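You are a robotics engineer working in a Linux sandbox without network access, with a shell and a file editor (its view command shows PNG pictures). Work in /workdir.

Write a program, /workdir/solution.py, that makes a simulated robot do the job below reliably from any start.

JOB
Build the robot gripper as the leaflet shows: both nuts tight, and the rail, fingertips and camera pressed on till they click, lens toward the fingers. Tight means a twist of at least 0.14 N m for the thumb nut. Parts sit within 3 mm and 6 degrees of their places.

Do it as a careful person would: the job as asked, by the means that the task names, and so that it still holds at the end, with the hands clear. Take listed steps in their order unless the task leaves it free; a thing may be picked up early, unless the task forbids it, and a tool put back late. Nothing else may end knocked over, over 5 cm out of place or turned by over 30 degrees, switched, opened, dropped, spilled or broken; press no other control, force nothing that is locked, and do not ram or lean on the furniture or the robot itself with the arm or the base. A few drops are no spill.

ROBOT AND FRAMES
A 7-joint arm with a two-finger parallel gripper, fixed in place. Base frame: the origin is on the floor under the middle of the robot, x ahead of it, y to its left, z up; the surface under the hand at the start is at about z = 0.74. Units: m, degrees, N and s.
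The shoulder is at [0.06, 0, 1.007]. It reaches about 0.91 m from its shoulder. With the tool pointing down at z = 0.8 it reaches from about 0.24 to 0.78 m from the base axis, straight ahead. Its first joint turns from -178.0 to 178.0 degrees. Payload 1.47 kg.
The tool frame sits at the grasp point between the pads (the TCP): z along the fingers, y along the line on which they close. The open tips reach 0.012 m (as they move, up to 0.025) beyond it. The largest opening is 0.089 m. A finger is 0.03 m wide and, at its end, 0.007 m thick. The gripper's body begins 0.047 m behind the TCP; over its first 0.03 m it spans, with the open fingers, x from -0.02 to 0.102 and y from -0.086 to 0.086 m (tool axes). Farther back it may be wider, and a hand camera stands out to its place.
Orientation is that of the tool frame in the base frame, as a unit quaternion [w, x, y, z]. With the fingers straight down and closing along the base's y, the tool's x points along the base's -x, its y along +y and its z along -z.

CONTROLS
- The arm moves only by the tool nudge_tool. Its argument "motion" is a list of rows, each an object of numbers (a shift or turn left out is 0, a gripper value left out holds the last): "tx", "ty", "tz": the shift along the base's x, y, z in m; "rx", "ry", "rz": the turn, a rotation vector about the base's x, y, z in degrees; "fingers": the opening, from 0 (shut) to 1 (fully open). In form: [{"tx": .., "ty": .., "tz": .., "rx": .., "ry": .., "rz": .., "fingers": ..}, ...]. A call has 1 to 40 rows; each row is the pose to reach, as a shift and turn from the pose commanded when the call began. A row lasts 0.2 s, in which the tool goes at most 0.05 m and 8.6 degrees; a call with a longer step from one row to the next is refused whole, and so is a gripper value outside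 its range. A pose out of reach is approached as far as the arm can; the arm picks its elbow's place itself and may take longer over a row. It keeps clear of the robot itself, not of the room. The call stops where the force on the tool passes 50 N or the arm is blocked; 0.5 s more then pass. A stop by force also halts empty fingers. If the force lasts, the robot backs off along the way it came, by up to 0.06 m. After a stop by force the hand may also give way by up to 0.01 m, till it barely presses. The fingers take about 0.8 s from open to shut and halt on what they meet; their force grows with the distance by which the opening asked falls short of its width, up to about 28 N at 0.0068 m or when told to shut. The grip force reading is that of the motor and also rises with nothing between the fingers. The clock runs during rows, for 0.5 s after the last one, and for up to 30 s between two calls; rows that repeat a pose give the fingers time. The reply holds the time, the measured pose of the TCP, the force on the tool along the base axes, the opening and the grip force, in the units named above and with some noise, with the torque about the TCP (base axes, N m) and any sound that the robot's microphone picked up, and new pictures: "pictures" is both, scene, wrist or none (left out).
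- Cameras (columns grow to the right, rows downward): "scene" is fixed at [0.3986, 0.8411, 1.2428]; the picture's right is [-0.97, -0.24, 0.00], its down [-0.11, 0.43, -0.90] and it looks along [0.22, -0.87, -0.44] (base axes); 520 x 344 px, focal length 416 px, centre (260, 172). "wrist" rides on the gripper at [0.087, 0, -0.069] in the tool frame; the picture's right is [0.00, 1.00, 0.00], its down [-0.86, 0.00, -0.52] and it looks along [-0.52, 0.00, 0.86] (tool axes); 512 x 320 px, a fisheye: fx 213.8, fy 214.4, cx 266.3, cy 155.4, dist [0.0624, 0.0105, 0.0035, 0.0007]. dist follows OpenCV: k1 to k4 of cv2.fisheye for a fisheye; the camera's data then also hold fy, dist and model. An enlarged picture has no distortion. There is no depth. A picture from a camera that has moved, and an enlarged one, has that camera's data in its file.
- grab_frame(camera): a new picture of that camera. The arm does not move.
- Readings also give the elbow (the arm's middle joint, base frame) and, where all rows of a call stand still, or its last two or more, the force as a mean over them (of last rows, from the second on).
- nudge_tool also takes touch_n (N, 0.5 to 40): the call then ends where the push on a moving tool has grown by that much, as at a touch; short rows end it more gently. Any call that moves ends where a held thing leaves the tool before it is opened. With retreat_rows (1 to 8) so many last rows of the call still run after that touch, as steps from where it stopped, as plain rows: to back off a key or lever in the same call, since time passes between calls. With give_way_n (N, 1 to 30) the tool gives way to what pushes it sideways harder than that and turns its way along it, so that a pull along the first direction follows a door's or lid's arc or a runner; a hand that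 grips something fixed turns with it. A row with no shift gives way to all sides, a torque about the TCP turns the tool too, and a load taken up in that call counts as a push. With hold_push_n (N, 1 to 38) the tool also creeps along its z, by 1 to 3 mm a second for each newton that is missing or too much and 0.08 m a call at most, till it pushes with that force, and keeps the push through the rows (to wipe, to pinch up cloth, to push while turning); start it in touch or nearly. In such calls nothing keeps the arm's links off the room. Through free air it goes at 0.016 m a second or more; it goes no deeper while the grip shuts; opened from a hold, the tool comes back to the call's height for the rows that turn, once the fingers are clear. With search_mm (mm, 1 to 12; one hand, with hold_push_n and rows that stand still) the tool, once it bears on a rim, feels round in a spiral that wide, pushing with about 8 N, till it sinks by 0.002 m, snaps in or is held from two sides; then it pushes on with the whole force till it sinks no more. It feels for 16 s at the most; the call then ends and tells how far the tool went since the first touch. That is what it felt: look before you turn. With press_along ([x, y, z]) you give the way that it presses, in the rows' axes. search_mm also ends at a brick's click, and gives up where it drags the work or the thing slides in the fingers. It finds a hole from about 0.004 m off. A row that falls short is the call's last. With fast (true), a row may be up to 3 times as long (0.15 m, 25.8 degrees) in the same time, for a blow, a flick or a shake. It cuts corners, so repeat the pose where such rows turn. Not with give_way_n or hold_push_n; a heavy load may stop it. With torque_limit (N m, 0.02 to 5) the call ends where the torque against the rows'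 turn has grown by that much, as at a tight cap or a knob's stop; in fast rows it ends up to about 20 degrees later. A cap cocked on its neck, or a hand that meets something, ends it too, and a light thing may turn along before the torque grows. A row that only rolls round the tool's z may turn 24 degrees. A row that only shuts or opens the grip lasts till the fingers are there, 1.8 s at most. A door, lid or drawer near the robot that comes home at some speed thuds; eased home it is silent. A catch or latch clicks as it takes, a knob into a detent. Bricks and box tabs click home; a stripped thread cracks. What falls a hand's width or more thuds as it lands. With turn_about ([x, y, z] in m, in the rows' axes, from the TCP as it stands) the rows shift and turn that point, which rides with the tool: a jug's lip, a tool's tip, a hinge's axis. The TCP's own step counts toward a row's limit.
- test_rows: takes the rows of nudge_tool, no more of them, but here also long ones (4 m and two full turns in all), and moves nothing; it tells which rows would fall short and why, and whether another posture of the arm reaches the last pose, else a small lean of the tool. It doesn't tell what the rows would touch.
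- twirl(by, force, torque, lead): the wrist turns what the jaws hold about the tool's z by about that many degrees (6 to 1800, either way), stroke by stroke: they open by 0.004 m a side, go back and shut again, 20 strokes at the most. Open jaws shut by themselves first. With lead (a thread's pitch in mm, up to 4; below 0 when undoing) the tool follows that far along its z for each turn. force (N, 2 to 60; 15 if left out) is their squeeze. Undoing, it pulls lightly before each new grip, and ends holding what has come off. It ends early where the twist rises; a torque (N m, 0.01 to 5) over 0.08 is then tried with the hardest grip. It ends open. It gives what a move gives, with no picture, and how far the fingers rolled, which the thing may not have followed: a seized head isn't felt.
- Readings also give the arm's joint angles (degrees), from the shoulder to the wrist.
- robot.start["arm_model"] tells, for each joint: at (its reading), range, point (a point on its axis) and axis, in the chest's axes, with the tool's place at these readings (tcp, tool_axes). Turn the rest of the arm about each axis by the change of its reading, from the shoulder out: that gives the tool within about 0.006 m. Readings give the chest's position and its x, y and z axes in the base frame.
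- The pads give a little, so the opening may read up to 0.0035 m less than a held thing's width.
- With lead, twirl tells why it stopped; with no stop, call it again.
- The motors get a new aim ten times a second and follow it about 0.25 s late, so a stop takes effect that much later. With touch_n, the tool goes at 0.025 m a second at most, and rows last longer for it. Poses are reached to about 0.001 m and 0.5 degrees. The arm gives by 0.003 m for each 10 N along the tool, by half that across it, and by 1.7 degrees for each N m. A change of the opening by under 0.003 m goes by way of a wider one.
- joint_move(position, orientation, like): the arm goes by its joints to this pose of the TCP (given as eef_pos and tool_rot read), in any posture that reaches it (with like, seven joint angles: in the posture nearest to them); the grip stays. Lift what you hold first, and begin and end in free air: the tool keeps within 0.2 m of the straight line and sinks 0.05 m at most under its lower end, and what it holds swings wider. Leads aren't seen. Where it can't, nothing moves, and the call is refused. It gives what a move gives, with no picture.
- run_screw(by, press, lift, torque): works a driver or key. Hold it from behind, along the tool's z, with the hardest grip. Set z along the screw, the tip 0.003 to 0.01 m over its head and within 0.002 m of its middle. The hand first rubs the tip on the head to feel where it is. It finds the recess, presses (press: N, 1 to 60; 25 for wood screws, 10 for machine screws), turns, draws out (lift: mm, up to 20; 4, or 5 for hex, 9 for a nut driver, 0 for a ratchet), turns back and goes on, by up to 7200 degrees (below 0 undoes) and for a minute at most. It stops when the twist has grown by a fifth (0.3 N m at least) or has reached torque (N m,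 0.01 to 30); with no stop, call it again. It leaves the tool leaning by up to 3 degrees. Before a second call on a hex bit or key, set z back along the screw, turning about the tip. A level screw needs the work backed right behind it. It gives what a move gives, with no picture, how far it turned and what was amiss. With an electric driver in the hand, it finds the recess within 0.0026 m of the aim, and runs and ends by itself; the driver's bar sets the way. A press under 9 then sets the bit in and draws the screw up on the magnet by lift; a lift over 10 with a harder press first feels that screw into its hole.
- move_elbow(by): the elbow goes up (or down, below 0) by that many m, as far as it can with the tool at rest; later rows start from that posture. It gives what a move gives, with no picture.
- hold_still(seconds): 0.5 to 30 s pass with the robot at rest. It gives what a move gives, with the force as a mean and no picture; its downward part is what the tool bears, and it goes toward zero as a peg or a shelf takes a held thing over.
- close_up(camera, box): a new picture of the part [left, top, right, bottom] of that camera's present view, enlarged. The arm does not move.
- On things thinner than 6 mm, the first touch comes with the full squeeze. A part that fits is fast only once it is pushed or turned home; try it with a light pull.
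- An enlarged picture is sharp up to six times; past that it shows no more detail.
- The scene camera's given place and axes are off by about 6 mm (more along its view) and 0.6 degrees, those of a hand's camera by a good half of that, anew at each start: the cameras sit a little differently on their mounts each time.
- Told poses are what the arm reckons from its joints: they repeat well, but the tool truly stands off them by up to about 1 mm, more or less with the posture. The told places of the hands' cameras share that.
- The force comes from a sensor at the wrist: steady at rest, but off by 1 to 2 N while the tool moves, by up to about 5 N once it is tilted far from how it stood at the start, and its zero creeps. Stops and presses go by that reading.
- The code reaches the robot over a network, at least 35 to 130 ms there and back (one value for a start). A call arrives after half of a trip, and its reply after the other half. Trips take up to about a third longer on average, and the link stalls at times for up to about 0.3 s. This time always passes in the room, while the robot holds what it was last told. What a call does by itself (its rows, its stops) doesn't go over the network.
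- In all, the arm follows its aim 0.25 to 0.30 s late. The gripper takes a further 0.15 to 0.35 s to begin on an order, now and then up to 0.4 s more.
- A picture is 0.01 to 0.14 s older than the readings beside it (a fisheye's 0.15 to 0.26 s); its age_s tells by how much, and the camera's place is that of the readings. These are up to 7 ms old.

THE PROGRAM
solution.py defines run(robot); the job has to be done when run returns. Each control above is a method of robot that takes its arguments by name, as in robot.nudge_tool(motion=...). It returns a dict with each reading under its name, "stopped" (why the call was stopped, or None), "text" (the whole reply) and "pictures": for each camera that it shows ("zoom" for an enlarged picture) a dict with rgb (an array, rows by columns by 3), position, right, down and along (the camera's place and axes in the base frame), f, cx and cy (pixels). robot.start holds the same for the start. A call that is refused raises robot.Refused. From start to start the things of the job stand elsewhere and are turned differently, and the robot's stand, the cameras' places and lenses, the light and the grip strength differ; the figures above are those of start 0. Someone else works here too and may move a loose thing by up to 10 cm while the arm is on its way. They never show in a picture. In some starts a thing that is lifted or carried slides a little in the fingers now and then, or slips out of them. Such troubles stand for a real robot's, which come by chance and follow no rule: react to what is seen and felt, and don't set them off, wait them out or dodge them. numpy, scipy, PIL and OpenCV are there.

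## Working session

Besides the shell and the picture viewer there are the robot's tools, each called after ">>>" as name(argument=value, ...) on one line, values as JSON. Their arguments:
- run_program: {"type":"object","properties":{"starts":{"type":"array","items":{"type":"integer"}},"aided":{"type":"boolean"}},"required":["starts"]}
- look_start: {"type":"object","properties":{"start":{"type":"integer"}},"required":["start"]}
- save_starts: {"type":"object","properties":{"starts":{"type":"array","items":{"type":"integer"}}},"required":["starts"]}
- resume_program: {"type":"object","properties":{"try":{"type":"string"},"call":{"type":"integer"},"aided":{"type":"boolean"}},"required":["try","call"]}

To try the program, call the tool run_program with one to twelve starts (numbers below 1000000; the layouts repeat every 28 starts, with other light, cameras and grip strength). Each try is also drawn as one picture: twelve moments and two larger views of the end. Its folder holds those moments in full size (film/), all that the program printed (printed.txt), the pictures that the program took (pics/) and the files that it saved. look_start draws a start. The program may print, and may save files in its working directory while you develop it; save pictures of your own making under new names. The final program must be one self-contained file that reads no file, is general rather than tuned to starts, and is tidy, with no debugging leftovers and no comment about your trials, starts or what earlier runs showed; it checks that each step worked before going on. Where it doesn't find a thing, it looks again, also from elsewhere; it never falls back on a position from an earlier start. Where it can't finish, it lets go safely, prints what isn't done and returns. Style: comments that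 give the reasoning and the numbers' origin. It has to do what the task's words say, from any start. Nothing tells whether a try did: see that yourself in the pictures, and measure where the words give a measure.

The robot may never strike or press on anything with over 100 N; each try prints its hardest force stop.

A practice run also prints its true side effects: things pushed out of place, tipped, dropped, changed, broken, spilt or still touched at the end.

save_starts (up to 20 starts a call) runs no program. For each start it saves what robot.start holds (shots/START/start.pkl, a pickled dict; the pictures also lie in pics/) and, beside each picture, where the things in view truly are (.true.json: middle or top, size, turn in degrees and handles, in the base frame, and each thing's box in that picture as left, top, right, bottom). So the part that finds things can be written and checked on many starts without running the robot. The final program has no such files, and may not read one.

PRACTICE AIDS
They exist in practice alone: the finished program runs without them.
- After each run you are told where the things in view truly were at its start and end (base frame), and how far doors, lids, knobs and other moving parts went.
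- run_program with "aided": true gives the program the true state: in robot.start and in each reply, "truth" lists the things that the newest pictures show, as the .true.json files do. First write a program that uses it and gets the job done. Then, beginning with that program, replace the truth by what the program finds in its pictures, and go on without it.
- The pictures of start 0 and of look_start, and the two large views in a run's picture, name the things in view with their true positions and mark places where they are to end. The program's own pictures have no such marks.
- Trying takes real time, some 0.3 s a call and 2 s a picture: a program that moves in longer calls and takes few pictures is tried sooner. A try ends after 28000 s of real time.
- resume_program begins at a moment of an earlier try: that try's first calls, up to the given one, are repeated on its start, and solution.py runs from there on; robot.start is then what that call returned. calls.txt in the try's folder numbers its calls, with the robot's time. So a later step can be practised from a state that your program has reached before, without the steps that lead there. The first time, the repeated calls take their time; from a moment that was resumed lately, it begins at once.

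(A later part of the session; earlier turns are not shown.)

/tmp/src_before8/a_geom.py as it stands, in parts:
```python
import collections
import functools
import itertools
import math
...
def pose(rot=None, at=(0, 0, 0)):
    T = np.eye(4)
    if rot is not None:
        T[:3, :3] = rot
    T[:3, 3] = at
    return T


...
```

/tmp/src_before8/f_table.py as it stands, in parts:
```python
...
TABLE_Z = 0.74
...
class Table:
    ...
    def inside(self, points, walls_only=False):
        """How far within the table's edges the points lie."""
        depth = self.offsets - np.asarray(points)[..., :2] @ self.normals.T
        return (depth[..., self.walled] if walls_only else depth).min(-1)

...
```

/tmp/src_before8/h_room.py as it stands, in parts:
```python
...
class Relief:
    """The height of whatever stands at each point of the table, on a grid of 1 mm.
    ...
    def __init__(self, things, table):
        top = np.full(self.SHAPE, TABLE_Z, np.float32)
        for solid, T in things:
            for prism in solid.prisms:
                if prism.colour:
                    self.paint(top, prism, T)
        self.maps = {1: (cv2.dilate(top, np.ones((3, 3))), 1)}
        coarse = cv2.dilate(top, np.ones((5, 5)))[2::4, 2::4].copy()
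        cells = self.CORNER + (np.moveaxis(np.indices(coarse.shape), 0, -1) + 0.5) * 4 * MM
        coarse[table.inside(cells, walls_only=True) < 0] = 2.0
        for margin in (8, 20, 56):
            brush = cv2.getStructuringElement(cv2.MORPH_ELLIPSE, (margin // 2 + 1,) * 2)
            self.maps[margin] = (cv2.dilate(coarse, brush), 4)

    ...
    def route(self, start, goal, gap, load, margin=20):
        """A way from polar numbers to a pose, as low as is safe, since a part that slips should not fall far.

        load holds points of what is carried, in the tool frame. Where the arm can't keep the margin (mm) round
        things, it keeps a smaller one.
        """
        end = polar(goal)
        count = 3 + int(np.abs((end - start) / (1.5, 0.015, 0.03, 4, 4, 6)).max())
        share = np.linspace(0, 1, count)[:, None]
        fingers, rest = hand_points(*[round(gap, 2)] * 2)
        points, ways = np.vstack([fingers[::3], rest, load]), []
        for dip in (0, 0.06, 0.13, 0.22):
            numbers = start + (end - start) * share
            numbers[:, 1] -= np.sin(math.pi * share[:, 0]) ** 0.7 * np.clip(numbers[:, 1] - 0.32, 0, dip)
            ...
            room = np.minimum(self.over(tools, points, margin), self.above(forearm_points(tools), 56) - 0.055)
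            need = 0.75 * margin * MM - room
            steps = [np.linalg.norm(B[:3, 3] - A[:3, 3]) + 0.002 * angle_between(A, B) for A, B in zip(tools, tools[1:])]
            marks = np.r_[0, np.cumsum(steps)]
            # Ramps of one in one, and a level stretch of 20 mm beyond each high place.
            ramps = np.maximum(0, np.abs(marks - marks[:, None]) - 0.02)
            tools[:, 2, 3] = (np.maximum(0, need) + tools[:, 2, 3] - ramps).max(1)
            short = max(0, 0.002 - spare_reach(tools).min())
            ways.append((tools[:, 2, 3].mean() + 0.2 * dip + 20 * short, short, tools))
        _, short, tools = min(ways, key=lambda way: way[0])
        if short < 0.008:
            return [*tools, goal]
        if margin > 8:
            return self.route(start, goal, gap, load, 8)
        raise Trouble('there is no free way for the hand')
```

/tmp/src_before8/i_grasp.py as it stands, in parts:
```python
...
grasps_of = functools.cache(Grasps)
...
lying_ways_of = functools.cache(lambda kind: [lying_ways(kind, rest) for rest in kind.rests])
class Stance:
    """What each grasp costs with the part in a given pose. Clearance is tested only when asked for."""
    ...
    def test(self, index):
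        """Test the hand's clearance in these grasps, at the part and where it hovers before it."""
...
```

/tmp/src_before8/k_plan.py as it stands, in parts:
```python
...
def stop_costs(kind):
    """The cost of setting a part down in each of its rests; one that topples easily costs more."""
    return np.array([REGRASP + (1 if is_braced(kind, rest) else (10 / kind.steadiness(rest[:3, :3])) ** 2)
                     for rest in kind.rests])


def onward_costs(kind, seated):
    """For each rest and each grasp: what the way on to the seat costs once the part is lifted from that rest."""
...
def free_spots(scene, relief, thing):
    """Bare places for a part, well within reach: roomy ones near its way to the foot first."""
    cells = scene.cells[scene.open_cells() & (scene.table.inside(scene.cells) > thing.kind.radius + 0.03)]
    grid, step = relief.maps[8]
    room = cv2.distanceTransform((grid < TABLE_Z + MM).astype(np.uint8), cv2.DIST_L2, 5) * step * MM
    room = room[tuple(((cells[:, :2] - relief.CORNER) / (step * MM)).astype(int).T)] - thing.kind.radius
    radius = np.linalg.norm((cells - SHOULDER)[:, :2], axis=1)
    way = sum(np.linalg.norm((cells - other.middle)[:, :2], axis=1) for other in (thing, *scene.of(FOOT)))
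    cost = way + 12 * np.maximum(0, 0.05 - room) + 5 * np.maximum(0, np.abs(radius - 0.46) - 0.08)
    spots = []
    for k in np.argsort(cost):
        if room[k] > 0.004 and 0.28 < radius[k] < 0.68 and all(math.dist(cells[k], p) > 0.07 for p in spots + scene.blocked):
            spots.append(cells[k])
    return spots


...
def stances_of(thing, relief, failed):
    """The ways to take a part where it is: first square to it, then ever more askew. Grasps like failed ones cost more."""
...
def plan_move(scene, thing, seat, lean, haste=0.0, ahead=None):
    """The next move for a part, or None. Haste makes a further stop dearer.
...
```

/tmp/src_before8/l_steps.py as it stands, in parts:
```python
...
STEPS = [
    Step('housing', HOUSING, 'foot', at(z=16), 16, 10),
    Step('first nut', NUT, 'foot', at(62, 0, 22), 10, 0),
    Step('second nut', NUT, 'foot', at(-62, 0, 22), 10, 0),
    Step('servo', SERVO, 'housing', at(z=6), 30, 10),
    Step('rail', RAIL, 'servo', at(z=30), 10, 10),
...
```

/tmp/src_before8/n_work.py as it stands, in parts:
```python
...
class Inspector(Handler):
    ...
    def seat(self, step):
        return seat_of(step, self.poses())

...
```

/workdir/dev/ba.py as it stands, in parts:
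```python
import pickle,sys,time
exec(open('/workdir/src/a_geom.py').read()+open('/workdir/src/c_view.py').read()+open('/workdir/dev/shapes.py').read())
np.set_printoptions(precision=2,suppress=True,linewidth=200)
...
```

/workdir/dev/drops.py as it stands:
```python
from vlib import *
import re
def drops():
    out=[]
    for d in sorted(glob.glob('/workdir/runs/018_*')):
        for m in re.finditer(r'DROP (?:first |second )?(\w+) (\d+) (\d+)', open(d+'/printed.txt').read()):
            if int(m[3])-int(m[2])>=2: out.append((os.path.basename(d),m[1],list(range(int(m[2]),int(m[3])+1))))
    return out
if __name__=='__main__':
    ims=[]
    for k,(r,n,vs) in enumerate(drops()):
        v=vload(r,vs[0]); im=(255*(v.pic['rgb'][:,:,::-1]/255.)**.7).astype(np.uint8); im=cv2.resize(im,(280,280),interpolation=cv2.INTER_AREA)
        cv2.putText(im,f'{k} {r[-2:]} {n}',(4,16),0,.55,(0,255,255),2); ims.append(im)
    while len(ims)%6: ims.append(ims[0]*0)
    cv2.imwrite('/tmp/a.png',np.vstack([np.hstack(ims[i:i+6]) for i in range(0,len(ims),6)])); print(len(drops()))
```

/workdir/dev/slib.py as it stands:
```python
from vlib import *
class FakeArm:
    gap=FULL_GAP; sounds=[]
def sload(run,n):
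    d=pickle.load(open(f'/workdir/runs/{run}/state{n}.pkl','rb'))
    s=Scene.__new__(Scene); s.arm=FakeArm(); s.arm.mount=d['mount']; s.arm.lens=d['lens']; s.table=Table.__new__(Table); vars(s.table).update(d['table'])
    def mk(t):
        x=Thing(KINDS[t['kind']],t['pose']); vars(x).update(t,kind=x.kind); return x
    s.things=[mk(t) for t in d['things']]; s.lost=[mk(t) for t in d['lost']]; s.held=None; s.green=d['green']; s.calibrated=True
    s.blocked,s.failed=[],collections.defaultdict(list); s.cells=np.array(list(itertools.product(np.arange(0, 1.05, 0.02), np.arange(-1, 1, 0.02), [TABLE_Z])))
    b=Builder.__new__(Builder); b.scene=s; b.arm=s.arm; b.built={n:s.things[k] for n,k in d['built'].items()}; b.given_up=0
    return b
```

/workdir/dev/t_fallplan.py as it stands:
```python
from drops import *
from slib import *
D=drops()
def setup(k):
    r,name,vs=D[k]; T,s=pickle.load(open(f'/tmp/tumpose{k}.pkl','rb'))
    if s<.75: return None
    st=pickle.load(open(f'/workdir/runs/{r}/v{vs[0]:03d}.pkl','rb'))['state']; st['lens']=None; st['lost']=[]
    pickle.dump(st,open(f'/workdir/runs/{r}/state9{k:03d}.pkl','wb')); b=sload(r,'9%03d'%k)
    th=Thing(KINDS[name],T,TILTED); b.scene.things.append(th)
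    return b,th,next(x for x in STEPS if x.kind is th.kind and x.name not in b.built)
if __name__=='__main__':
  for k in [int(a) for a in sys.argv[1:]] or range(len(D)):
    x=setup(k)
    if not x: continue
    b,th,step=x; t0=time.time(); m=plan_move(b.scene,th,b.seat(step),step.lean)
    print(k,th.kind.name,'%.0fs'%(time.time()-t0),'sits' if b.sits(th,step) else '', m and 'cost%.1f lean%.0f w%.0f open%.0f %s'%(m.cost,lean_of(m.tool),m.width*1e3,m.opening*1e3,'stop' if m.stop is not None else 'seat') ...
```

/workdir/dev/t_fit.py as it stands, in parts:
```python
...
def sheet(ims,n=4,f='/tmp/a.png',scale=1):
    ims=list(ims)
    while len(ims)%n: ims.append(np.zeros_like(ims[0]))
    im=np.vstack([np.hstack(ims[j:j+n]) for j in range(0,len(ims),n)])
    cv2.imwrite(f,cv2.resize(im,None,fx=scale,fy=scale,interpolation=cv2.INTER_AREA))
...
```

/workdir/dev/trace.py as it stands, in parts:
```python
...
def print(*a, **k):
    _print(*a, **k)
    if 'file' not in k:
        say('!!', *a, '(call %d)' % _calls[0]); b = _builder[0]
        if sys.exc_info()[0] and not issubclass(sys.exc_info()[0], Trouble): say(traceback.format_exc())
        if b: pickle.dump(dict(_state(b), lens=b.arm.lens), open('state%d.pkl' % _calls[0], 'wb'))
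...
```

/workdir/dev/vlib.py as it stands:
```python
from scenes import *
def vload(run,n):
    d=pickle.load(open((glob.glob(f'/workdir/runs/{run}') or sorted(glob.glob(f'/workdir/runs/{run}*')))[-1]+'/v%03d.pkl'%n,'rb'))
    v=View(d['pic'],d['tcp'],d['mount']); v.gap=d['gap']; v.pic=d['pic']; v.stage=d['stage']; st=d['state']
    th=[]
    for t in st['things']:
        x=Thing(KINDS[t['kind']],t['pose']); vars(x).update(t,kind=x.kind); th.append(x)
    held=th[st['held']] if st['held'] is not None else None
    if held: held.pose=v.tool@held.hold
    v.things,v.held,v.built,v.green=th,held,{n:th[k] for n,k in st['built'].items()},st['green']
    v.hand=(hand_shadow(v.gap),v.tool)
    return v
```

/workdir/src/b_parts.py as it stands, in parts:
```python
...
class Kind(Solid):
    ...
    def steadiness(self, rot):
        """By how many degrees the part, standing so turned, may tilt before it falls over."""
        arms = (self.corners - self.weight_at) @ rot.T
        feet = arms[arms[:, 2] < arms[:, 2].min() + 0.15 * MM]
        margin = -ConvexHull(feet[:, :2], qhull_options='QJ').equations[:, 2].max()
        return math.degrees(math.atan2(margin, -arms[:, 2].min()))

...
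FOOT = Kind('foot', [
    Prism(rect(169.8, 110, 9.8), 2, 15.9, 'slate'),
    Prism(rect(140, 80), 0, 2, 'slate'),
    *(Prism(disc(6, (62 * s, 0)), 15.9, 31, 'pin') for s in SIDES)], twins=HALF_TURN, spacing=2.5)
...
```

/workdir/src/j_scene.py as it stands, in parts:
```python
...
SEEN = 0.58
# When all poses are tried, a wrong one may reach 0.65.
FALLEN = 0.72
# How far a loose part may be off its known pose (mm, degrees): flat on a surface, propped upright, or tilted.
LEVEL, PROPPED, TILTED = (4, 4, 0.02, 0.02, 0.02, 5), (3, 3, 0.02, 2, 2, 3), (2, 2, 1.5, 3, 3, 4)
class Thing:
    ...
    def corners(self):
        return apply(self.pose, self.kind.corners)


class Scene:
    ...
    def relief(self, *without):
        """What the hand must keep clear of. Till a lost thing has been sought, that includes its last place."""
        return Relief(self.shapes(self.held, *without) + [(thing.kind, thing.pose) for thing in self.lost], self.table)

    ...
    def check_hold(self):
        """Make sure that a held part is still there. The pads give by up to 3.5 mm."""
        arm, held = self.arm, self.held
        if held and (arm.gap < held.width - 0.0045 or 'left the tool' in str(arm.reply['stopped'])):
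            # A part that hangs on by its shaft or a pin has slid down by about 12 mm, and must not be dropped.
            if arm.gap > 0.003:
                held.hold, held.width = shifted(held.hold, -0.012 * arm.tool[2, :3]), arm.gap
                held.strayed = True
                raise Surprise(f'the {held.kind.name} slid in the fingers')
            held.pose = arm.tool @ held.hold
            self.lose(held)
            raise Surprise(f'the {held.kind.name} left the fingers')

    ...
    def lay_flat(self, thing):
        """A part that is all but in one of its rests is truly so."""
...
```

```bash
cd /workdir && cat > dev/sub.py <<'E'
def sub(p,*pairs):
    p='/workdir/'+p; s=open(p).read()
    for a,b in pairs:
        assert s.count(a)==1,(p,a,s.count(a)); s=s.replace(a,b)
    open(p,'w').write(s)
E
cd dev; python - <<'E'
from sub import sub
sub('src/a_geom.py',("import collections\n","import collections\nimport contextlib\n"))
sub('src/j_scene.py',("                held.strayed = True\n",""))
sub('src/h_room.py',("        top = np.full(self.SHAPE, TABLE_Z, np.float32)\n","        top, self.table = np.full(self.SHAPE, TABLE_Z, np.float32), table\n"),
('''            ways.append((tools[:, 2, 3].mean() + 0.2 * dip + 20 * short, short, tools))
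''','''            brink = np.maximum(0, 0.12 - self.table.inside(tools[:, :3, 3])).mean() if len(load) else 0
            ways.append((tools[:, 2, 3].mean() + 0.2 * dip + 20 * short + 2 * brink, short, tools))
'''),('''        """A way from polar numbers to a pose, as low as is safe, since a part that slips should not fall far.

        load holds points of what is carried, in the tool frame. Where the arm can't keep the margin (mm) round
        things, it keeps a smaller one.
''','''        """A way from polar numbers to a pose. Parts may slip, so it is as low as is safe, and away from the brink.

        load holds points of what is carried, in the tool frame. Where the arm can't keep the margin (mm) round
        things, it keeps a smaller one.
'''))
sub('src/k_plan.py',('''    spots = []
    for k in np.argsort(cost):
''','''    cost += 6 * np.maximum(0, 0.13 - scene.table.inside(cells))
    spots = []
    for k in np.argsort(cost):
'''),('"""Bare places for a part, well within reach: roomy ones near its way to the foot first."""','"""Bare places for a part, well within reach: first roomy ones near its way to the foot, and far from the brink."""'))
E
bash tum.sh
```

```text
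0 14 nut 5s e151 s0.93 [551.  56. 762.]| 
1 15 nut 6s e108 s0.82 [536.  26. 761.]| 
2 15 nut 6s e107 s0.81 [536.  26. 762.]| 
3 15 servo 6s e297 s0.87 [494.   3. 818.]| 
4 16 servo 16s e-212 s0.07 [715. -58. 745.]| 
5 16 nut 6s e107 s0.83 [ 629. -201.  771.]| 
6 17 rail 10s e626 s0.87 [662. 103. 756.]| 
7 17 crank 7s e228 s0.86 [612. 120. 766.]| 
8 19 slider 16s e-23 s0.03 [528. 170. 736.]| 
9 19 crank 7s e229 s0.87 [495. 215. 747.]| 
10 19 link 6s e201 s0.86 [523. 136. 806.]| 
11 20 slider 8s e399 s0.89 [526. -75. 822.]| 
12 20 link 6s e199 s0.90 [563. -16. 783.]| 
13 20 slider 7s e365 s0.85 [547.  60. 822.]| 
14 21 link 6s e231 s0.91 [ 589. -163.  836.]| 
15 21 link 6s e154 s0.84 [536. -63. 762.]| 
16 21 finger 7s e293 s0.86 [ 615. -149.  800.]| 
17 22 link 7s e178 s0.84 [580.  -4. 815.]| 
18 22 finger 7s e313 s0.88 [ 597. -149.  748.]| 
19 22 post 18s e188 s0.80 [626.   6. 808.]| 
20 23 finger 13s e259 s0.86 [621.  13. 777.]| 
21 24 fingertip 15s e-105 s0.20 [578. 143. 835.]| 
22 24 fingertip 17s e-46 s0.37 [546. 453. 748.]| 
23 24 post 8s e289 s0.86 [672. 259. 754.]| 
24 24 camera 17s e-4 s0.49 [723. 227. 759.]| 
25 25 camera 8s e224 s0.90 [511. -23. 758.]| 
26 25 post 18s e244 s0.89 [474. -26. 811.]| 
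27 25 fingertip 7s e182 s0.95 [ 393. -188.  751.]| 
28 25 fingertip 15s e-42 s0.38 [471.   1. 789.]| 
```

View /tmp/a.png

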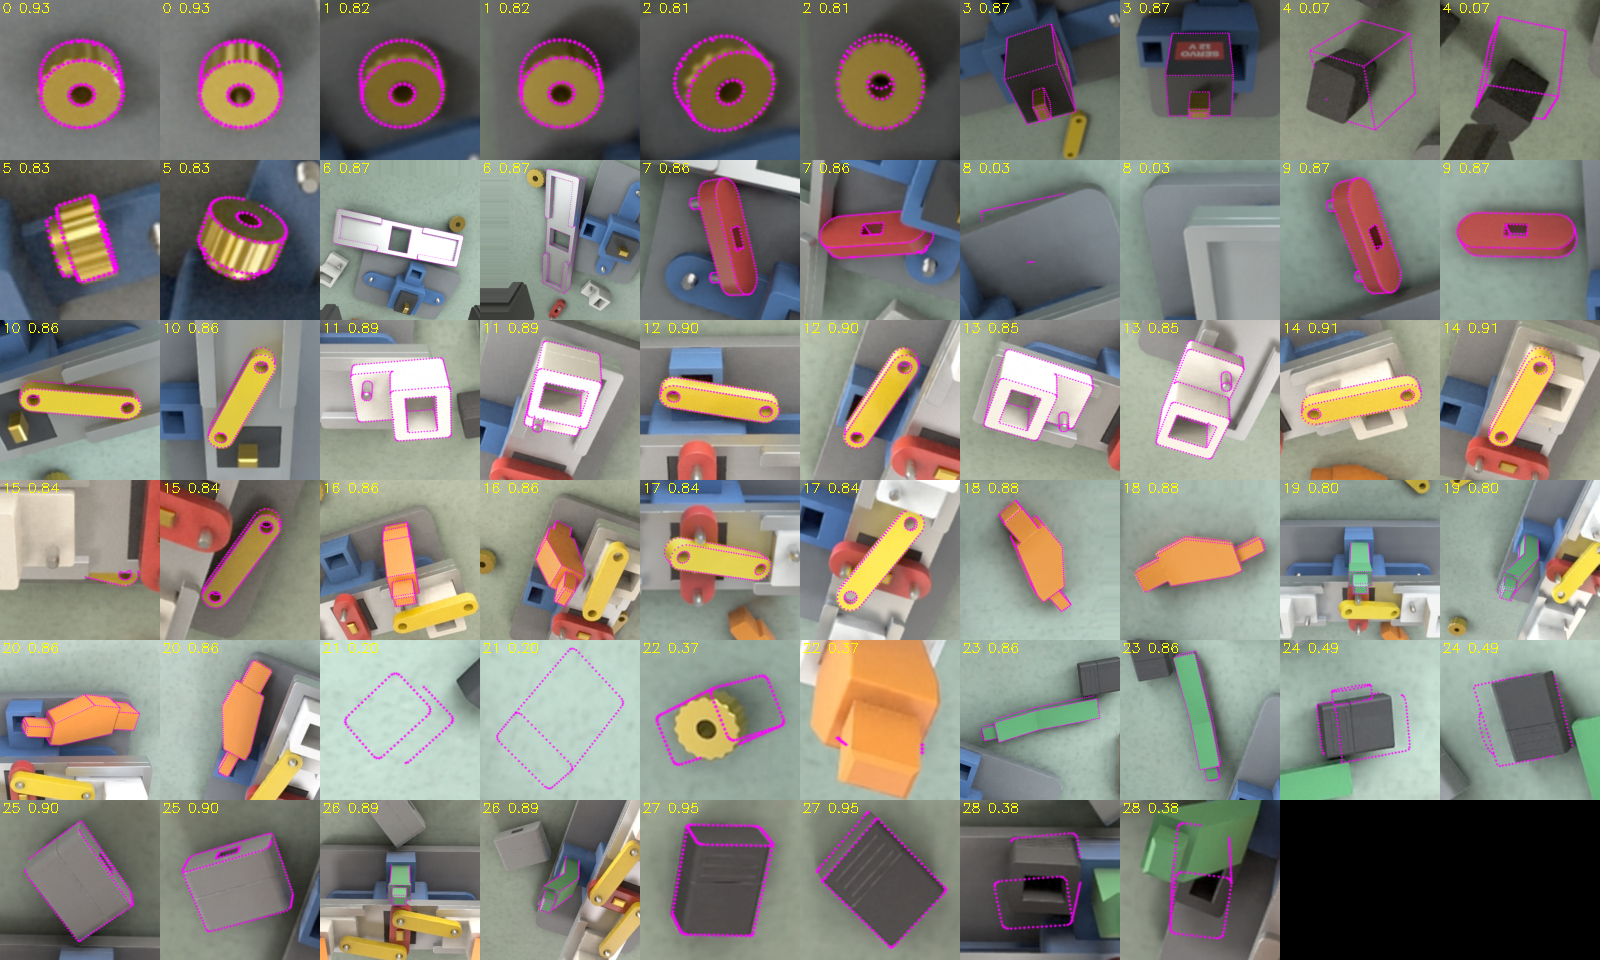

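```bash
cd /workdir/dev && python - <<'E'
from drops import *
D=drops(); ims=[]
for k in (28,21):
    r,name,vs=D[k]; print(r,vs)
    for n in vs[:4]:
        v=vload(r,n); ims.append(img(v.pic))
sheet(ims,4,scale=.75)
E
for i in 1 2; do python t_tumble.py 28; done
```

```text
018_start25 [77, 78, 79, 80]
018_start24 [70, 71, 72, 73]
28 25 fingertip 16s e124 s0.76 [469.  -1. 774.]
28 25 fingertip 16s e124 s0.76 [469.  -1. 774.]
```

View /tmp/a.png

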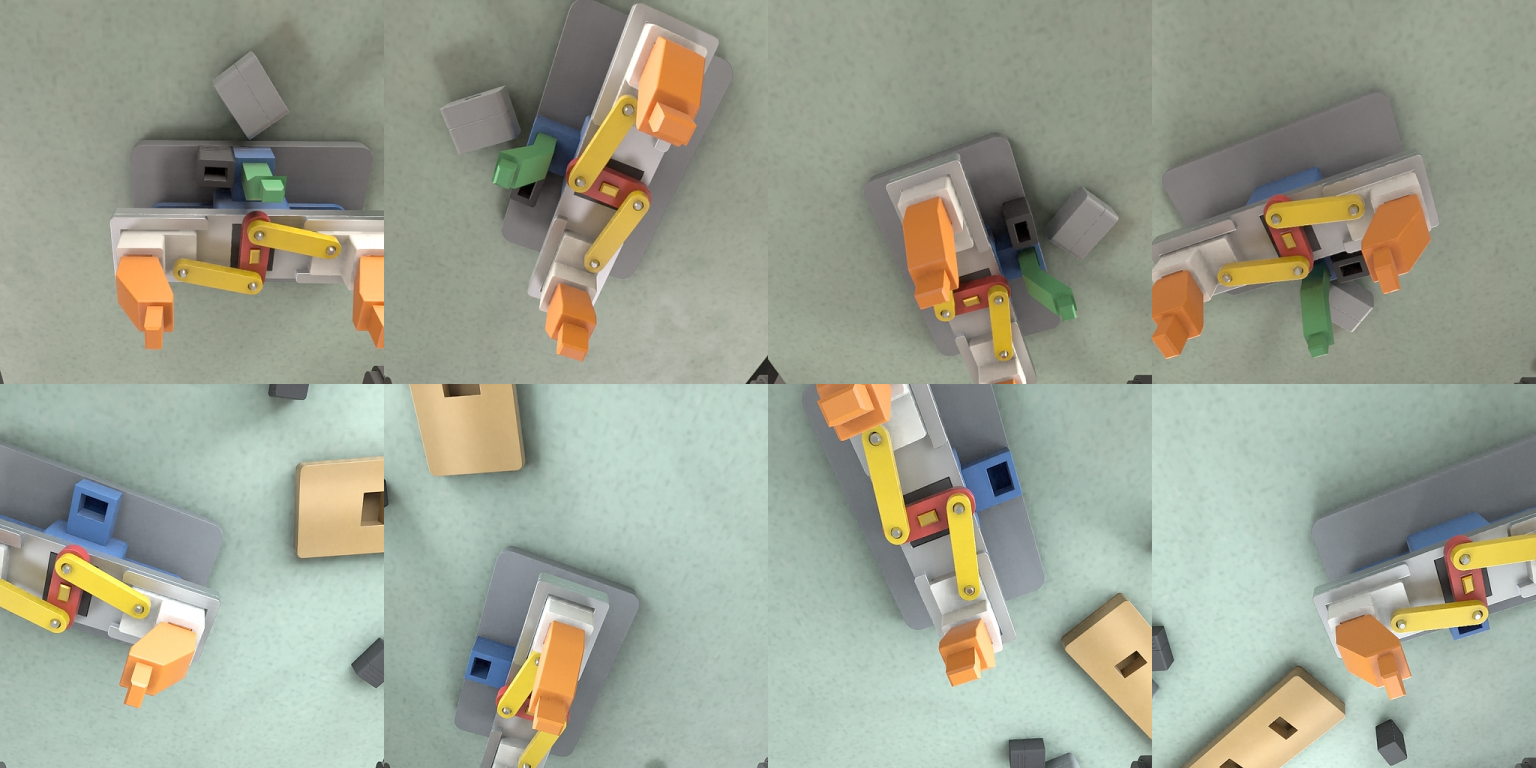

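```bash
cd /workdir/dev && python - <<'E'
from sub import sub
sub('src/j_scene.py',("# When all poses are tried, a wrong one may reach 0.65.\nFALLEN = 0.72","# When all poses are tried, a wrong one may reach 0.5, and the true one has 0.75 or more.\nFALLEN = 0.66"))
E
python t_fallplan.py; python - <<'E'
from drops import *
D=drops(); ims=[]
for k in (7,9,15):
    r,name,vs=D[k]
    for n in vs[:4]:
        v=vload(r,n); ims.append(img(v.pic))
sheet(ims,4,scale=.7)
E
```

```text
0 nut 2s  cost0.1 lean0 w22 open31 seat
1 nut 2s  cost0.5 lean3 w22 open31 seat
2 nut 2s  cost0.6 lean5 w22 open31 seat
3 servo 2s  cost0.3 lean0 w34 open43 seat
5 nut 4s  cost18.2 lean16 w22 open31 stop
6 rail 1s  cost19.8 lean54 w47 open56 stop
7 crank 2s  None
9 crank 1s  None
10 link 1s  cost12.8 lean30 w13 open35 stop
11 slider 1s  cost0.8 lean0 w30 open39 seat
12 link 0s  cost1.9 lean3 w59 open68 seat
13 slider 0s  cost0.7 lean0 w30 open39 seat
14 link 0s  cost1.5 lean2 w13 open22 seat
15 link 1s  None
16 finger 1s  cost0.7 lean3 w20 open29 seat
17 link 1s  cost3.8 lean14 w13 open22 seat
18 finger 1s  cost15.2 lean55 w8 open17 stop
19 post 2s sits cost0.3 lean0 w16 open25 seat
20 finger 1s  cost15.0 lean22 w8 open36 stop
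23 post 1s  cost16.0 lean0 w16 open25 stop
25 camera 2s  cost12.3 lean1 w30 open39 stop
26 post 1s sits cost0.3 lean0 w16 open25 seat
27 fingertip 1s  cost12.7 lean39 w24 open33 stop
28 fingertip 2s  cost25.7 lean50 w24 open33 stop
```

View /tmp/a.png

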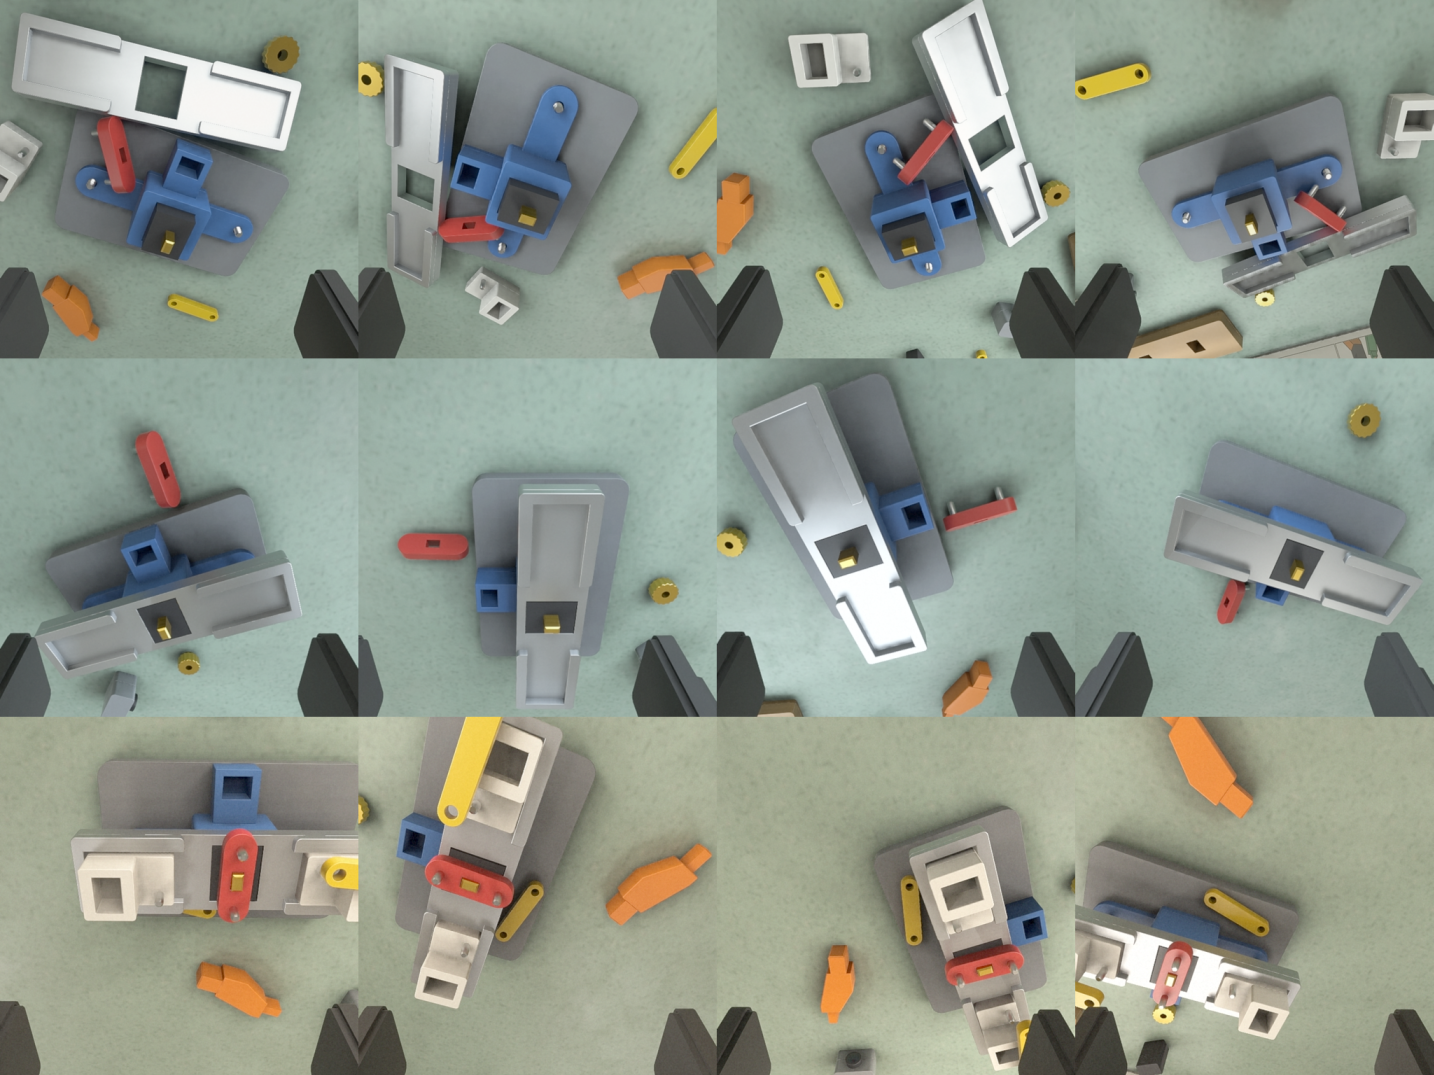

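```bash
cd /workdir/dev && cat > t_x.py <<'E'
from t_fallplan import *
for k in (9,7,15):
    b,th,step=setup(k); sc=b.scene; kind=th.kind
    print(k,'up',th.pose[2,:3],'low',th.corners[:,2].min(), 'rests',[r[2,:3].round(2).tolist() for r in kind.rests], stop_costs(kind))
    sc.lay_flat(th); print(' flat' if th.doubt is LEVEL else ' tilted', th.pose[2,:3], th.corners[:,2].min())
    rel=sc.relief(th)
    for here in stances_of(th,rel,[]):
        ok=np.isfinite(here.costs.min(0)); print('  skew',here.skews[0],ok.sum(),collections.Counter((here.grasps.widths[ok]*1e3).round()))
    print('  lying',[np.isfinite(l).sum() for l in lying_ways_of(kind)])
    m=plan_move(sc,th,b.seat(step),step.lean); print(m and m.cost)
E
python t_x.py
```

```text
9 up [ 0.82 -0.01 -0.57] low 0.7393059863664648 rests [[0.0, 0.0, 1.0], [1.0, 0.0, 0.0], [0.85, 0.0, -0.52], [-0.0, 0.0, -1.0]] [3.03 3.15 5.96 4.13]
 flat [ 0.85 -0.   -0.52] 0.74
  skew 0 224 Counter({np.float64(10.0): 224})
  skew 12 34 Counter({np.float64(10.0): 34})
  skew 24 0 Counter()
  lying [np.int64(540), np.int64(1716), np.int64(1616), np.int64(3170)]
None
7 up [ 0.91 -0.15 -0.39] low 0.7552601716712186 rests [[0.0, 0.0, 1.0], [1.0, 0.0, 0.0], [0.85, 0.0, -0.52], [-0.0, 0.0, -1.0]] [3.03 3.15 5.96 4.13]
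 tilted [ 0.91 -0.15 -0.39] 0.7552601716712186
  skew 0 236 Counter({np.float64(10.0): 220, np.float64(54.0): 16})
  skew 12 196 Counter({np.float64(10.0): 144, np.float64(54.0): 52})
  skew 24 104 Counter({np.float64(54.0): 56, np.float64(10.0): 48})
  lying [np.int64(540), np.int64(1716), np.int64(1616), np.int64(3170)]
None
15 up [ 0.   -0.02  1.  ] low 0.7576578413096194 rests [[0.0, 0.0, 1.0], [-0.0, -1.0, 0.0]] [3.03 3.12]
 flat [0. 0. 1.] 0.7558651830251983
  skew 0 0 Counter()
  skew 12 0 Counter()
  skew 24 0 Counter()
  lying [np.int64(476), np.int64(2284)]
None
```

```bash
cd /workdir/dev && cat > t_conn.py <<'E'
from t_fallplan import *
b,th,step=setup(9)
tab=b.scene.table
for step in STEPS:
    if step.name.startswith('second'): continue
    kind=step.kind; L=np.array(lying_ways_of(kind)); own=grasps_of(kind).costs
    poses=b.poses(); shapes=[(FOOT,poses['foot'])]+[(s.kind,poses[s.name]) for s in STEPS[:STEPS.index(step)]]
    there=Stance(kind,poses[step.name],Relief(shapes,tab),step.lean); there.test(np.flatnonzero(np.isfinite(there.costs.min(0))))
    on=onward_costs(kind,there.costs.min(0))
    print(kind.name,len(own))
    for k,r in enumerate(kind.rests):
        print('   ',k,r[2,:3].round(2),'steady %.0f'%kind.steadiness(r[:3,:3]),'total %.1f'%(own+L[k]+on[k]).min(),'shared',[int((np.isfinite(L[k])&np.isfinite(l)).sum()) for l in L])
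E
python t_conn.py
```

```text
housing 26308
    0 [0. 0. 1.] steady 67 total 0.5 shared [5685, 578, 570, 0, 0, 0]
    1 [0. 1. 0.] steady 23 total 10.3 shared [578, 4969, 0, 0, 0, 445]
    2 [-0. -1.  0.] steady 13 total 10.3 shared [570, 0, 2115, 0, 0, 1]
    3 [-0.61 -0.8   0.  ] steady 8 total inf shared [0, 0, 0, 0, 0, 0]
    4 [ 0.61 -0.8   0.  ] steady 8 total inf shared [0, 0, 0, 0, 0, 0]
    5 [-0.  0. -1.] steady 36 total 21.3 shared [0, 445, 1, 0, 0, 5254]
nut 28104
    0 [0. 0. 1.] steady 47 total 0.1 shared [542, 0, 0, 62]
    1 [ 0.61  0.79 -0.  ] steady 7 total 12.5 shared [0, 7272, 0, 658]
    2 [-0.  0. -1.] steady 60 total inf shared [0, 0, 158, 0]
    3 [-0.82  0.11  0.57] steady 6 total 5.5 shared [62, 658, 0, 1586]
servo 27704
    0 [0. 0. 1.] steady 34 total 0.3 shared [7550, 504, 738, 0]
    1 [-1.  0.  0.] steady 51 total 10.1 shared [504, 5448, 0, 702]
    2 [0. 1. 0.] steady 39 total 10.1 shared [738, 0, 6928, 984]
    3 [-0.  0. -1.] steady 5 total 19.9 shared [0, 702, 984, 8340]
rail 27040
    0 [0. 0. 1.] steady 76 total 0.2 shared [3114, 0, 648, 0]
    1 [0. 1. 0.] steady 14 total inf shared [0, 0, 0, 0]
    2 [1. 0. 0.] steady 4 total 11.8 shared [648, 0, 13016, 1002]
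    3 [-0.  0. -1.] steady 68 total 29.3 shared [0, 0, 1002, 4006]
crank 28520
    0 [0. 0. 1.] steady 60 total 0.6 shared [540, 0, 0, 0]
    1 [1. 0. 0.] steady 26 total inf shared [0, 1716, 652, 0]
    2 [ 0.85  0.   -0.52] steady 6 total inf shared [0, 652, 1616, 210]
    3 [-0.  0. -1.] steady 9 total inf shared [0, 0, 210, 3170]
slider 43108
    0 [0. 0. 1.] steady 54 total 0.2 shared [3702, 0, 128, 8, 101, 0]
    1 [ 0.47  0.   -0.88] steady 4 total 23.7 shared [0, 3602, 0, 7, 7, 2388]
    2 [-1.  0.  0.] steady 28 total 9.9 shared [128, 0, 4882, 139, 139, 129]
    3 [0. 1. 0.] steady 35 total 12.6 shared [8, 7, 139, 4959, 0, 140]
    4 [-0. -1.  0.] steady 36 total 10.9 shared [101, 7, 139, 0, 5416, 140]
    5 [-0.  0. -1.] steady 25 total 19.7 shared [0, 2388, 129, 140, 140, 5348]
link 39976
    0 [0. 0. 1.] steady 58 total 0.9 shared [476, 0]
    1 [-0. -1.  0.] steady 29 total inf shared [0, 2284]
finger 19128
    0 [0. 1. 0.] steady 49 total 9.5 shared [527, 0, 0, 0, 44]
    1 [-0.92  0.   -0.4 ] steady 22 total inf shared [0, 1801, 0, 0, 0]
    2 [0.97 0.   0.25] steady 40 total 6.1 shared [0, 0, 2015, 0, 624]
    3 [-0. -1.  0.] steady 50 total 9.6 shared [0, 0, 0, 527, 44]
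    4 [0. 0. 1.] steady 3 total 0.2 shared [44, 0, 624, 44, 5890]
fingertip 41744
    0 [0. 0. 1.] steady 27 total 0.1 shared [5558, 98, 238, 0]
    1 [1. 0. 0.] steady 47 total 11.0 shared [98, 5140, 52, 98]
    2 [0. 1. 0.] steady 29 total 10.2 shared [238, 52, 7776, 238]
    3 [-0.  0. -1.] steady 32 total 20.3 shared [0, 98, 238, 5558]
post 36244
    0 [0. 0. 1.] steady 3 total 0.6 shared [9598, 447, 298, 99, 99]
    1 [-0.   -0.99  0.17] steady 39 total 10.8 shared [447, 2282, 0, 0, 0]
    2 [0. 1. 0.] steady 32 total 8.1 shared [298, 0, 2645, 0, 0]
    3 [1. 0. 0.] steady 50 total 13.0 shared [99, 0, 0, 1342, 0]
    4 [-1.  0.  0.] steady 50 total 13.0 shared [99, 0, 0, 0, 1342]
camera 41936
    0 [0. 0. 1.] steady 36 total 0.4 shared [4696, 924, 108, 108, 77, 134, 0]
    1 [0.   0.83 0.55] steady 9 total 4.2 shared [924, 3646, 38, 38, 0, 2494, 0]
    2 [-1.  0.  0.] steady 20 total 11.7 shared [108, 38, 6158, 0, 173, 258, 60]
    3 [1. 0. 0.] steady 19 total 11.7 shared [108, 38, 0, 6158, 173, 258, 60]
    4 [-0. -1.  0.] steady 49 total 10.5 shared [77, 0, 173, 173, 3856, 0, 79]
    5 [0. 1. 0.] steady 22 total 9.3 shared [134, 2494, 258, 258, 0, 5300, 136]
    6 [-0.  0. -1.] steady 38 total 19.3 shared [0, 0, 60, 60, 79, 136, 4088]
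```

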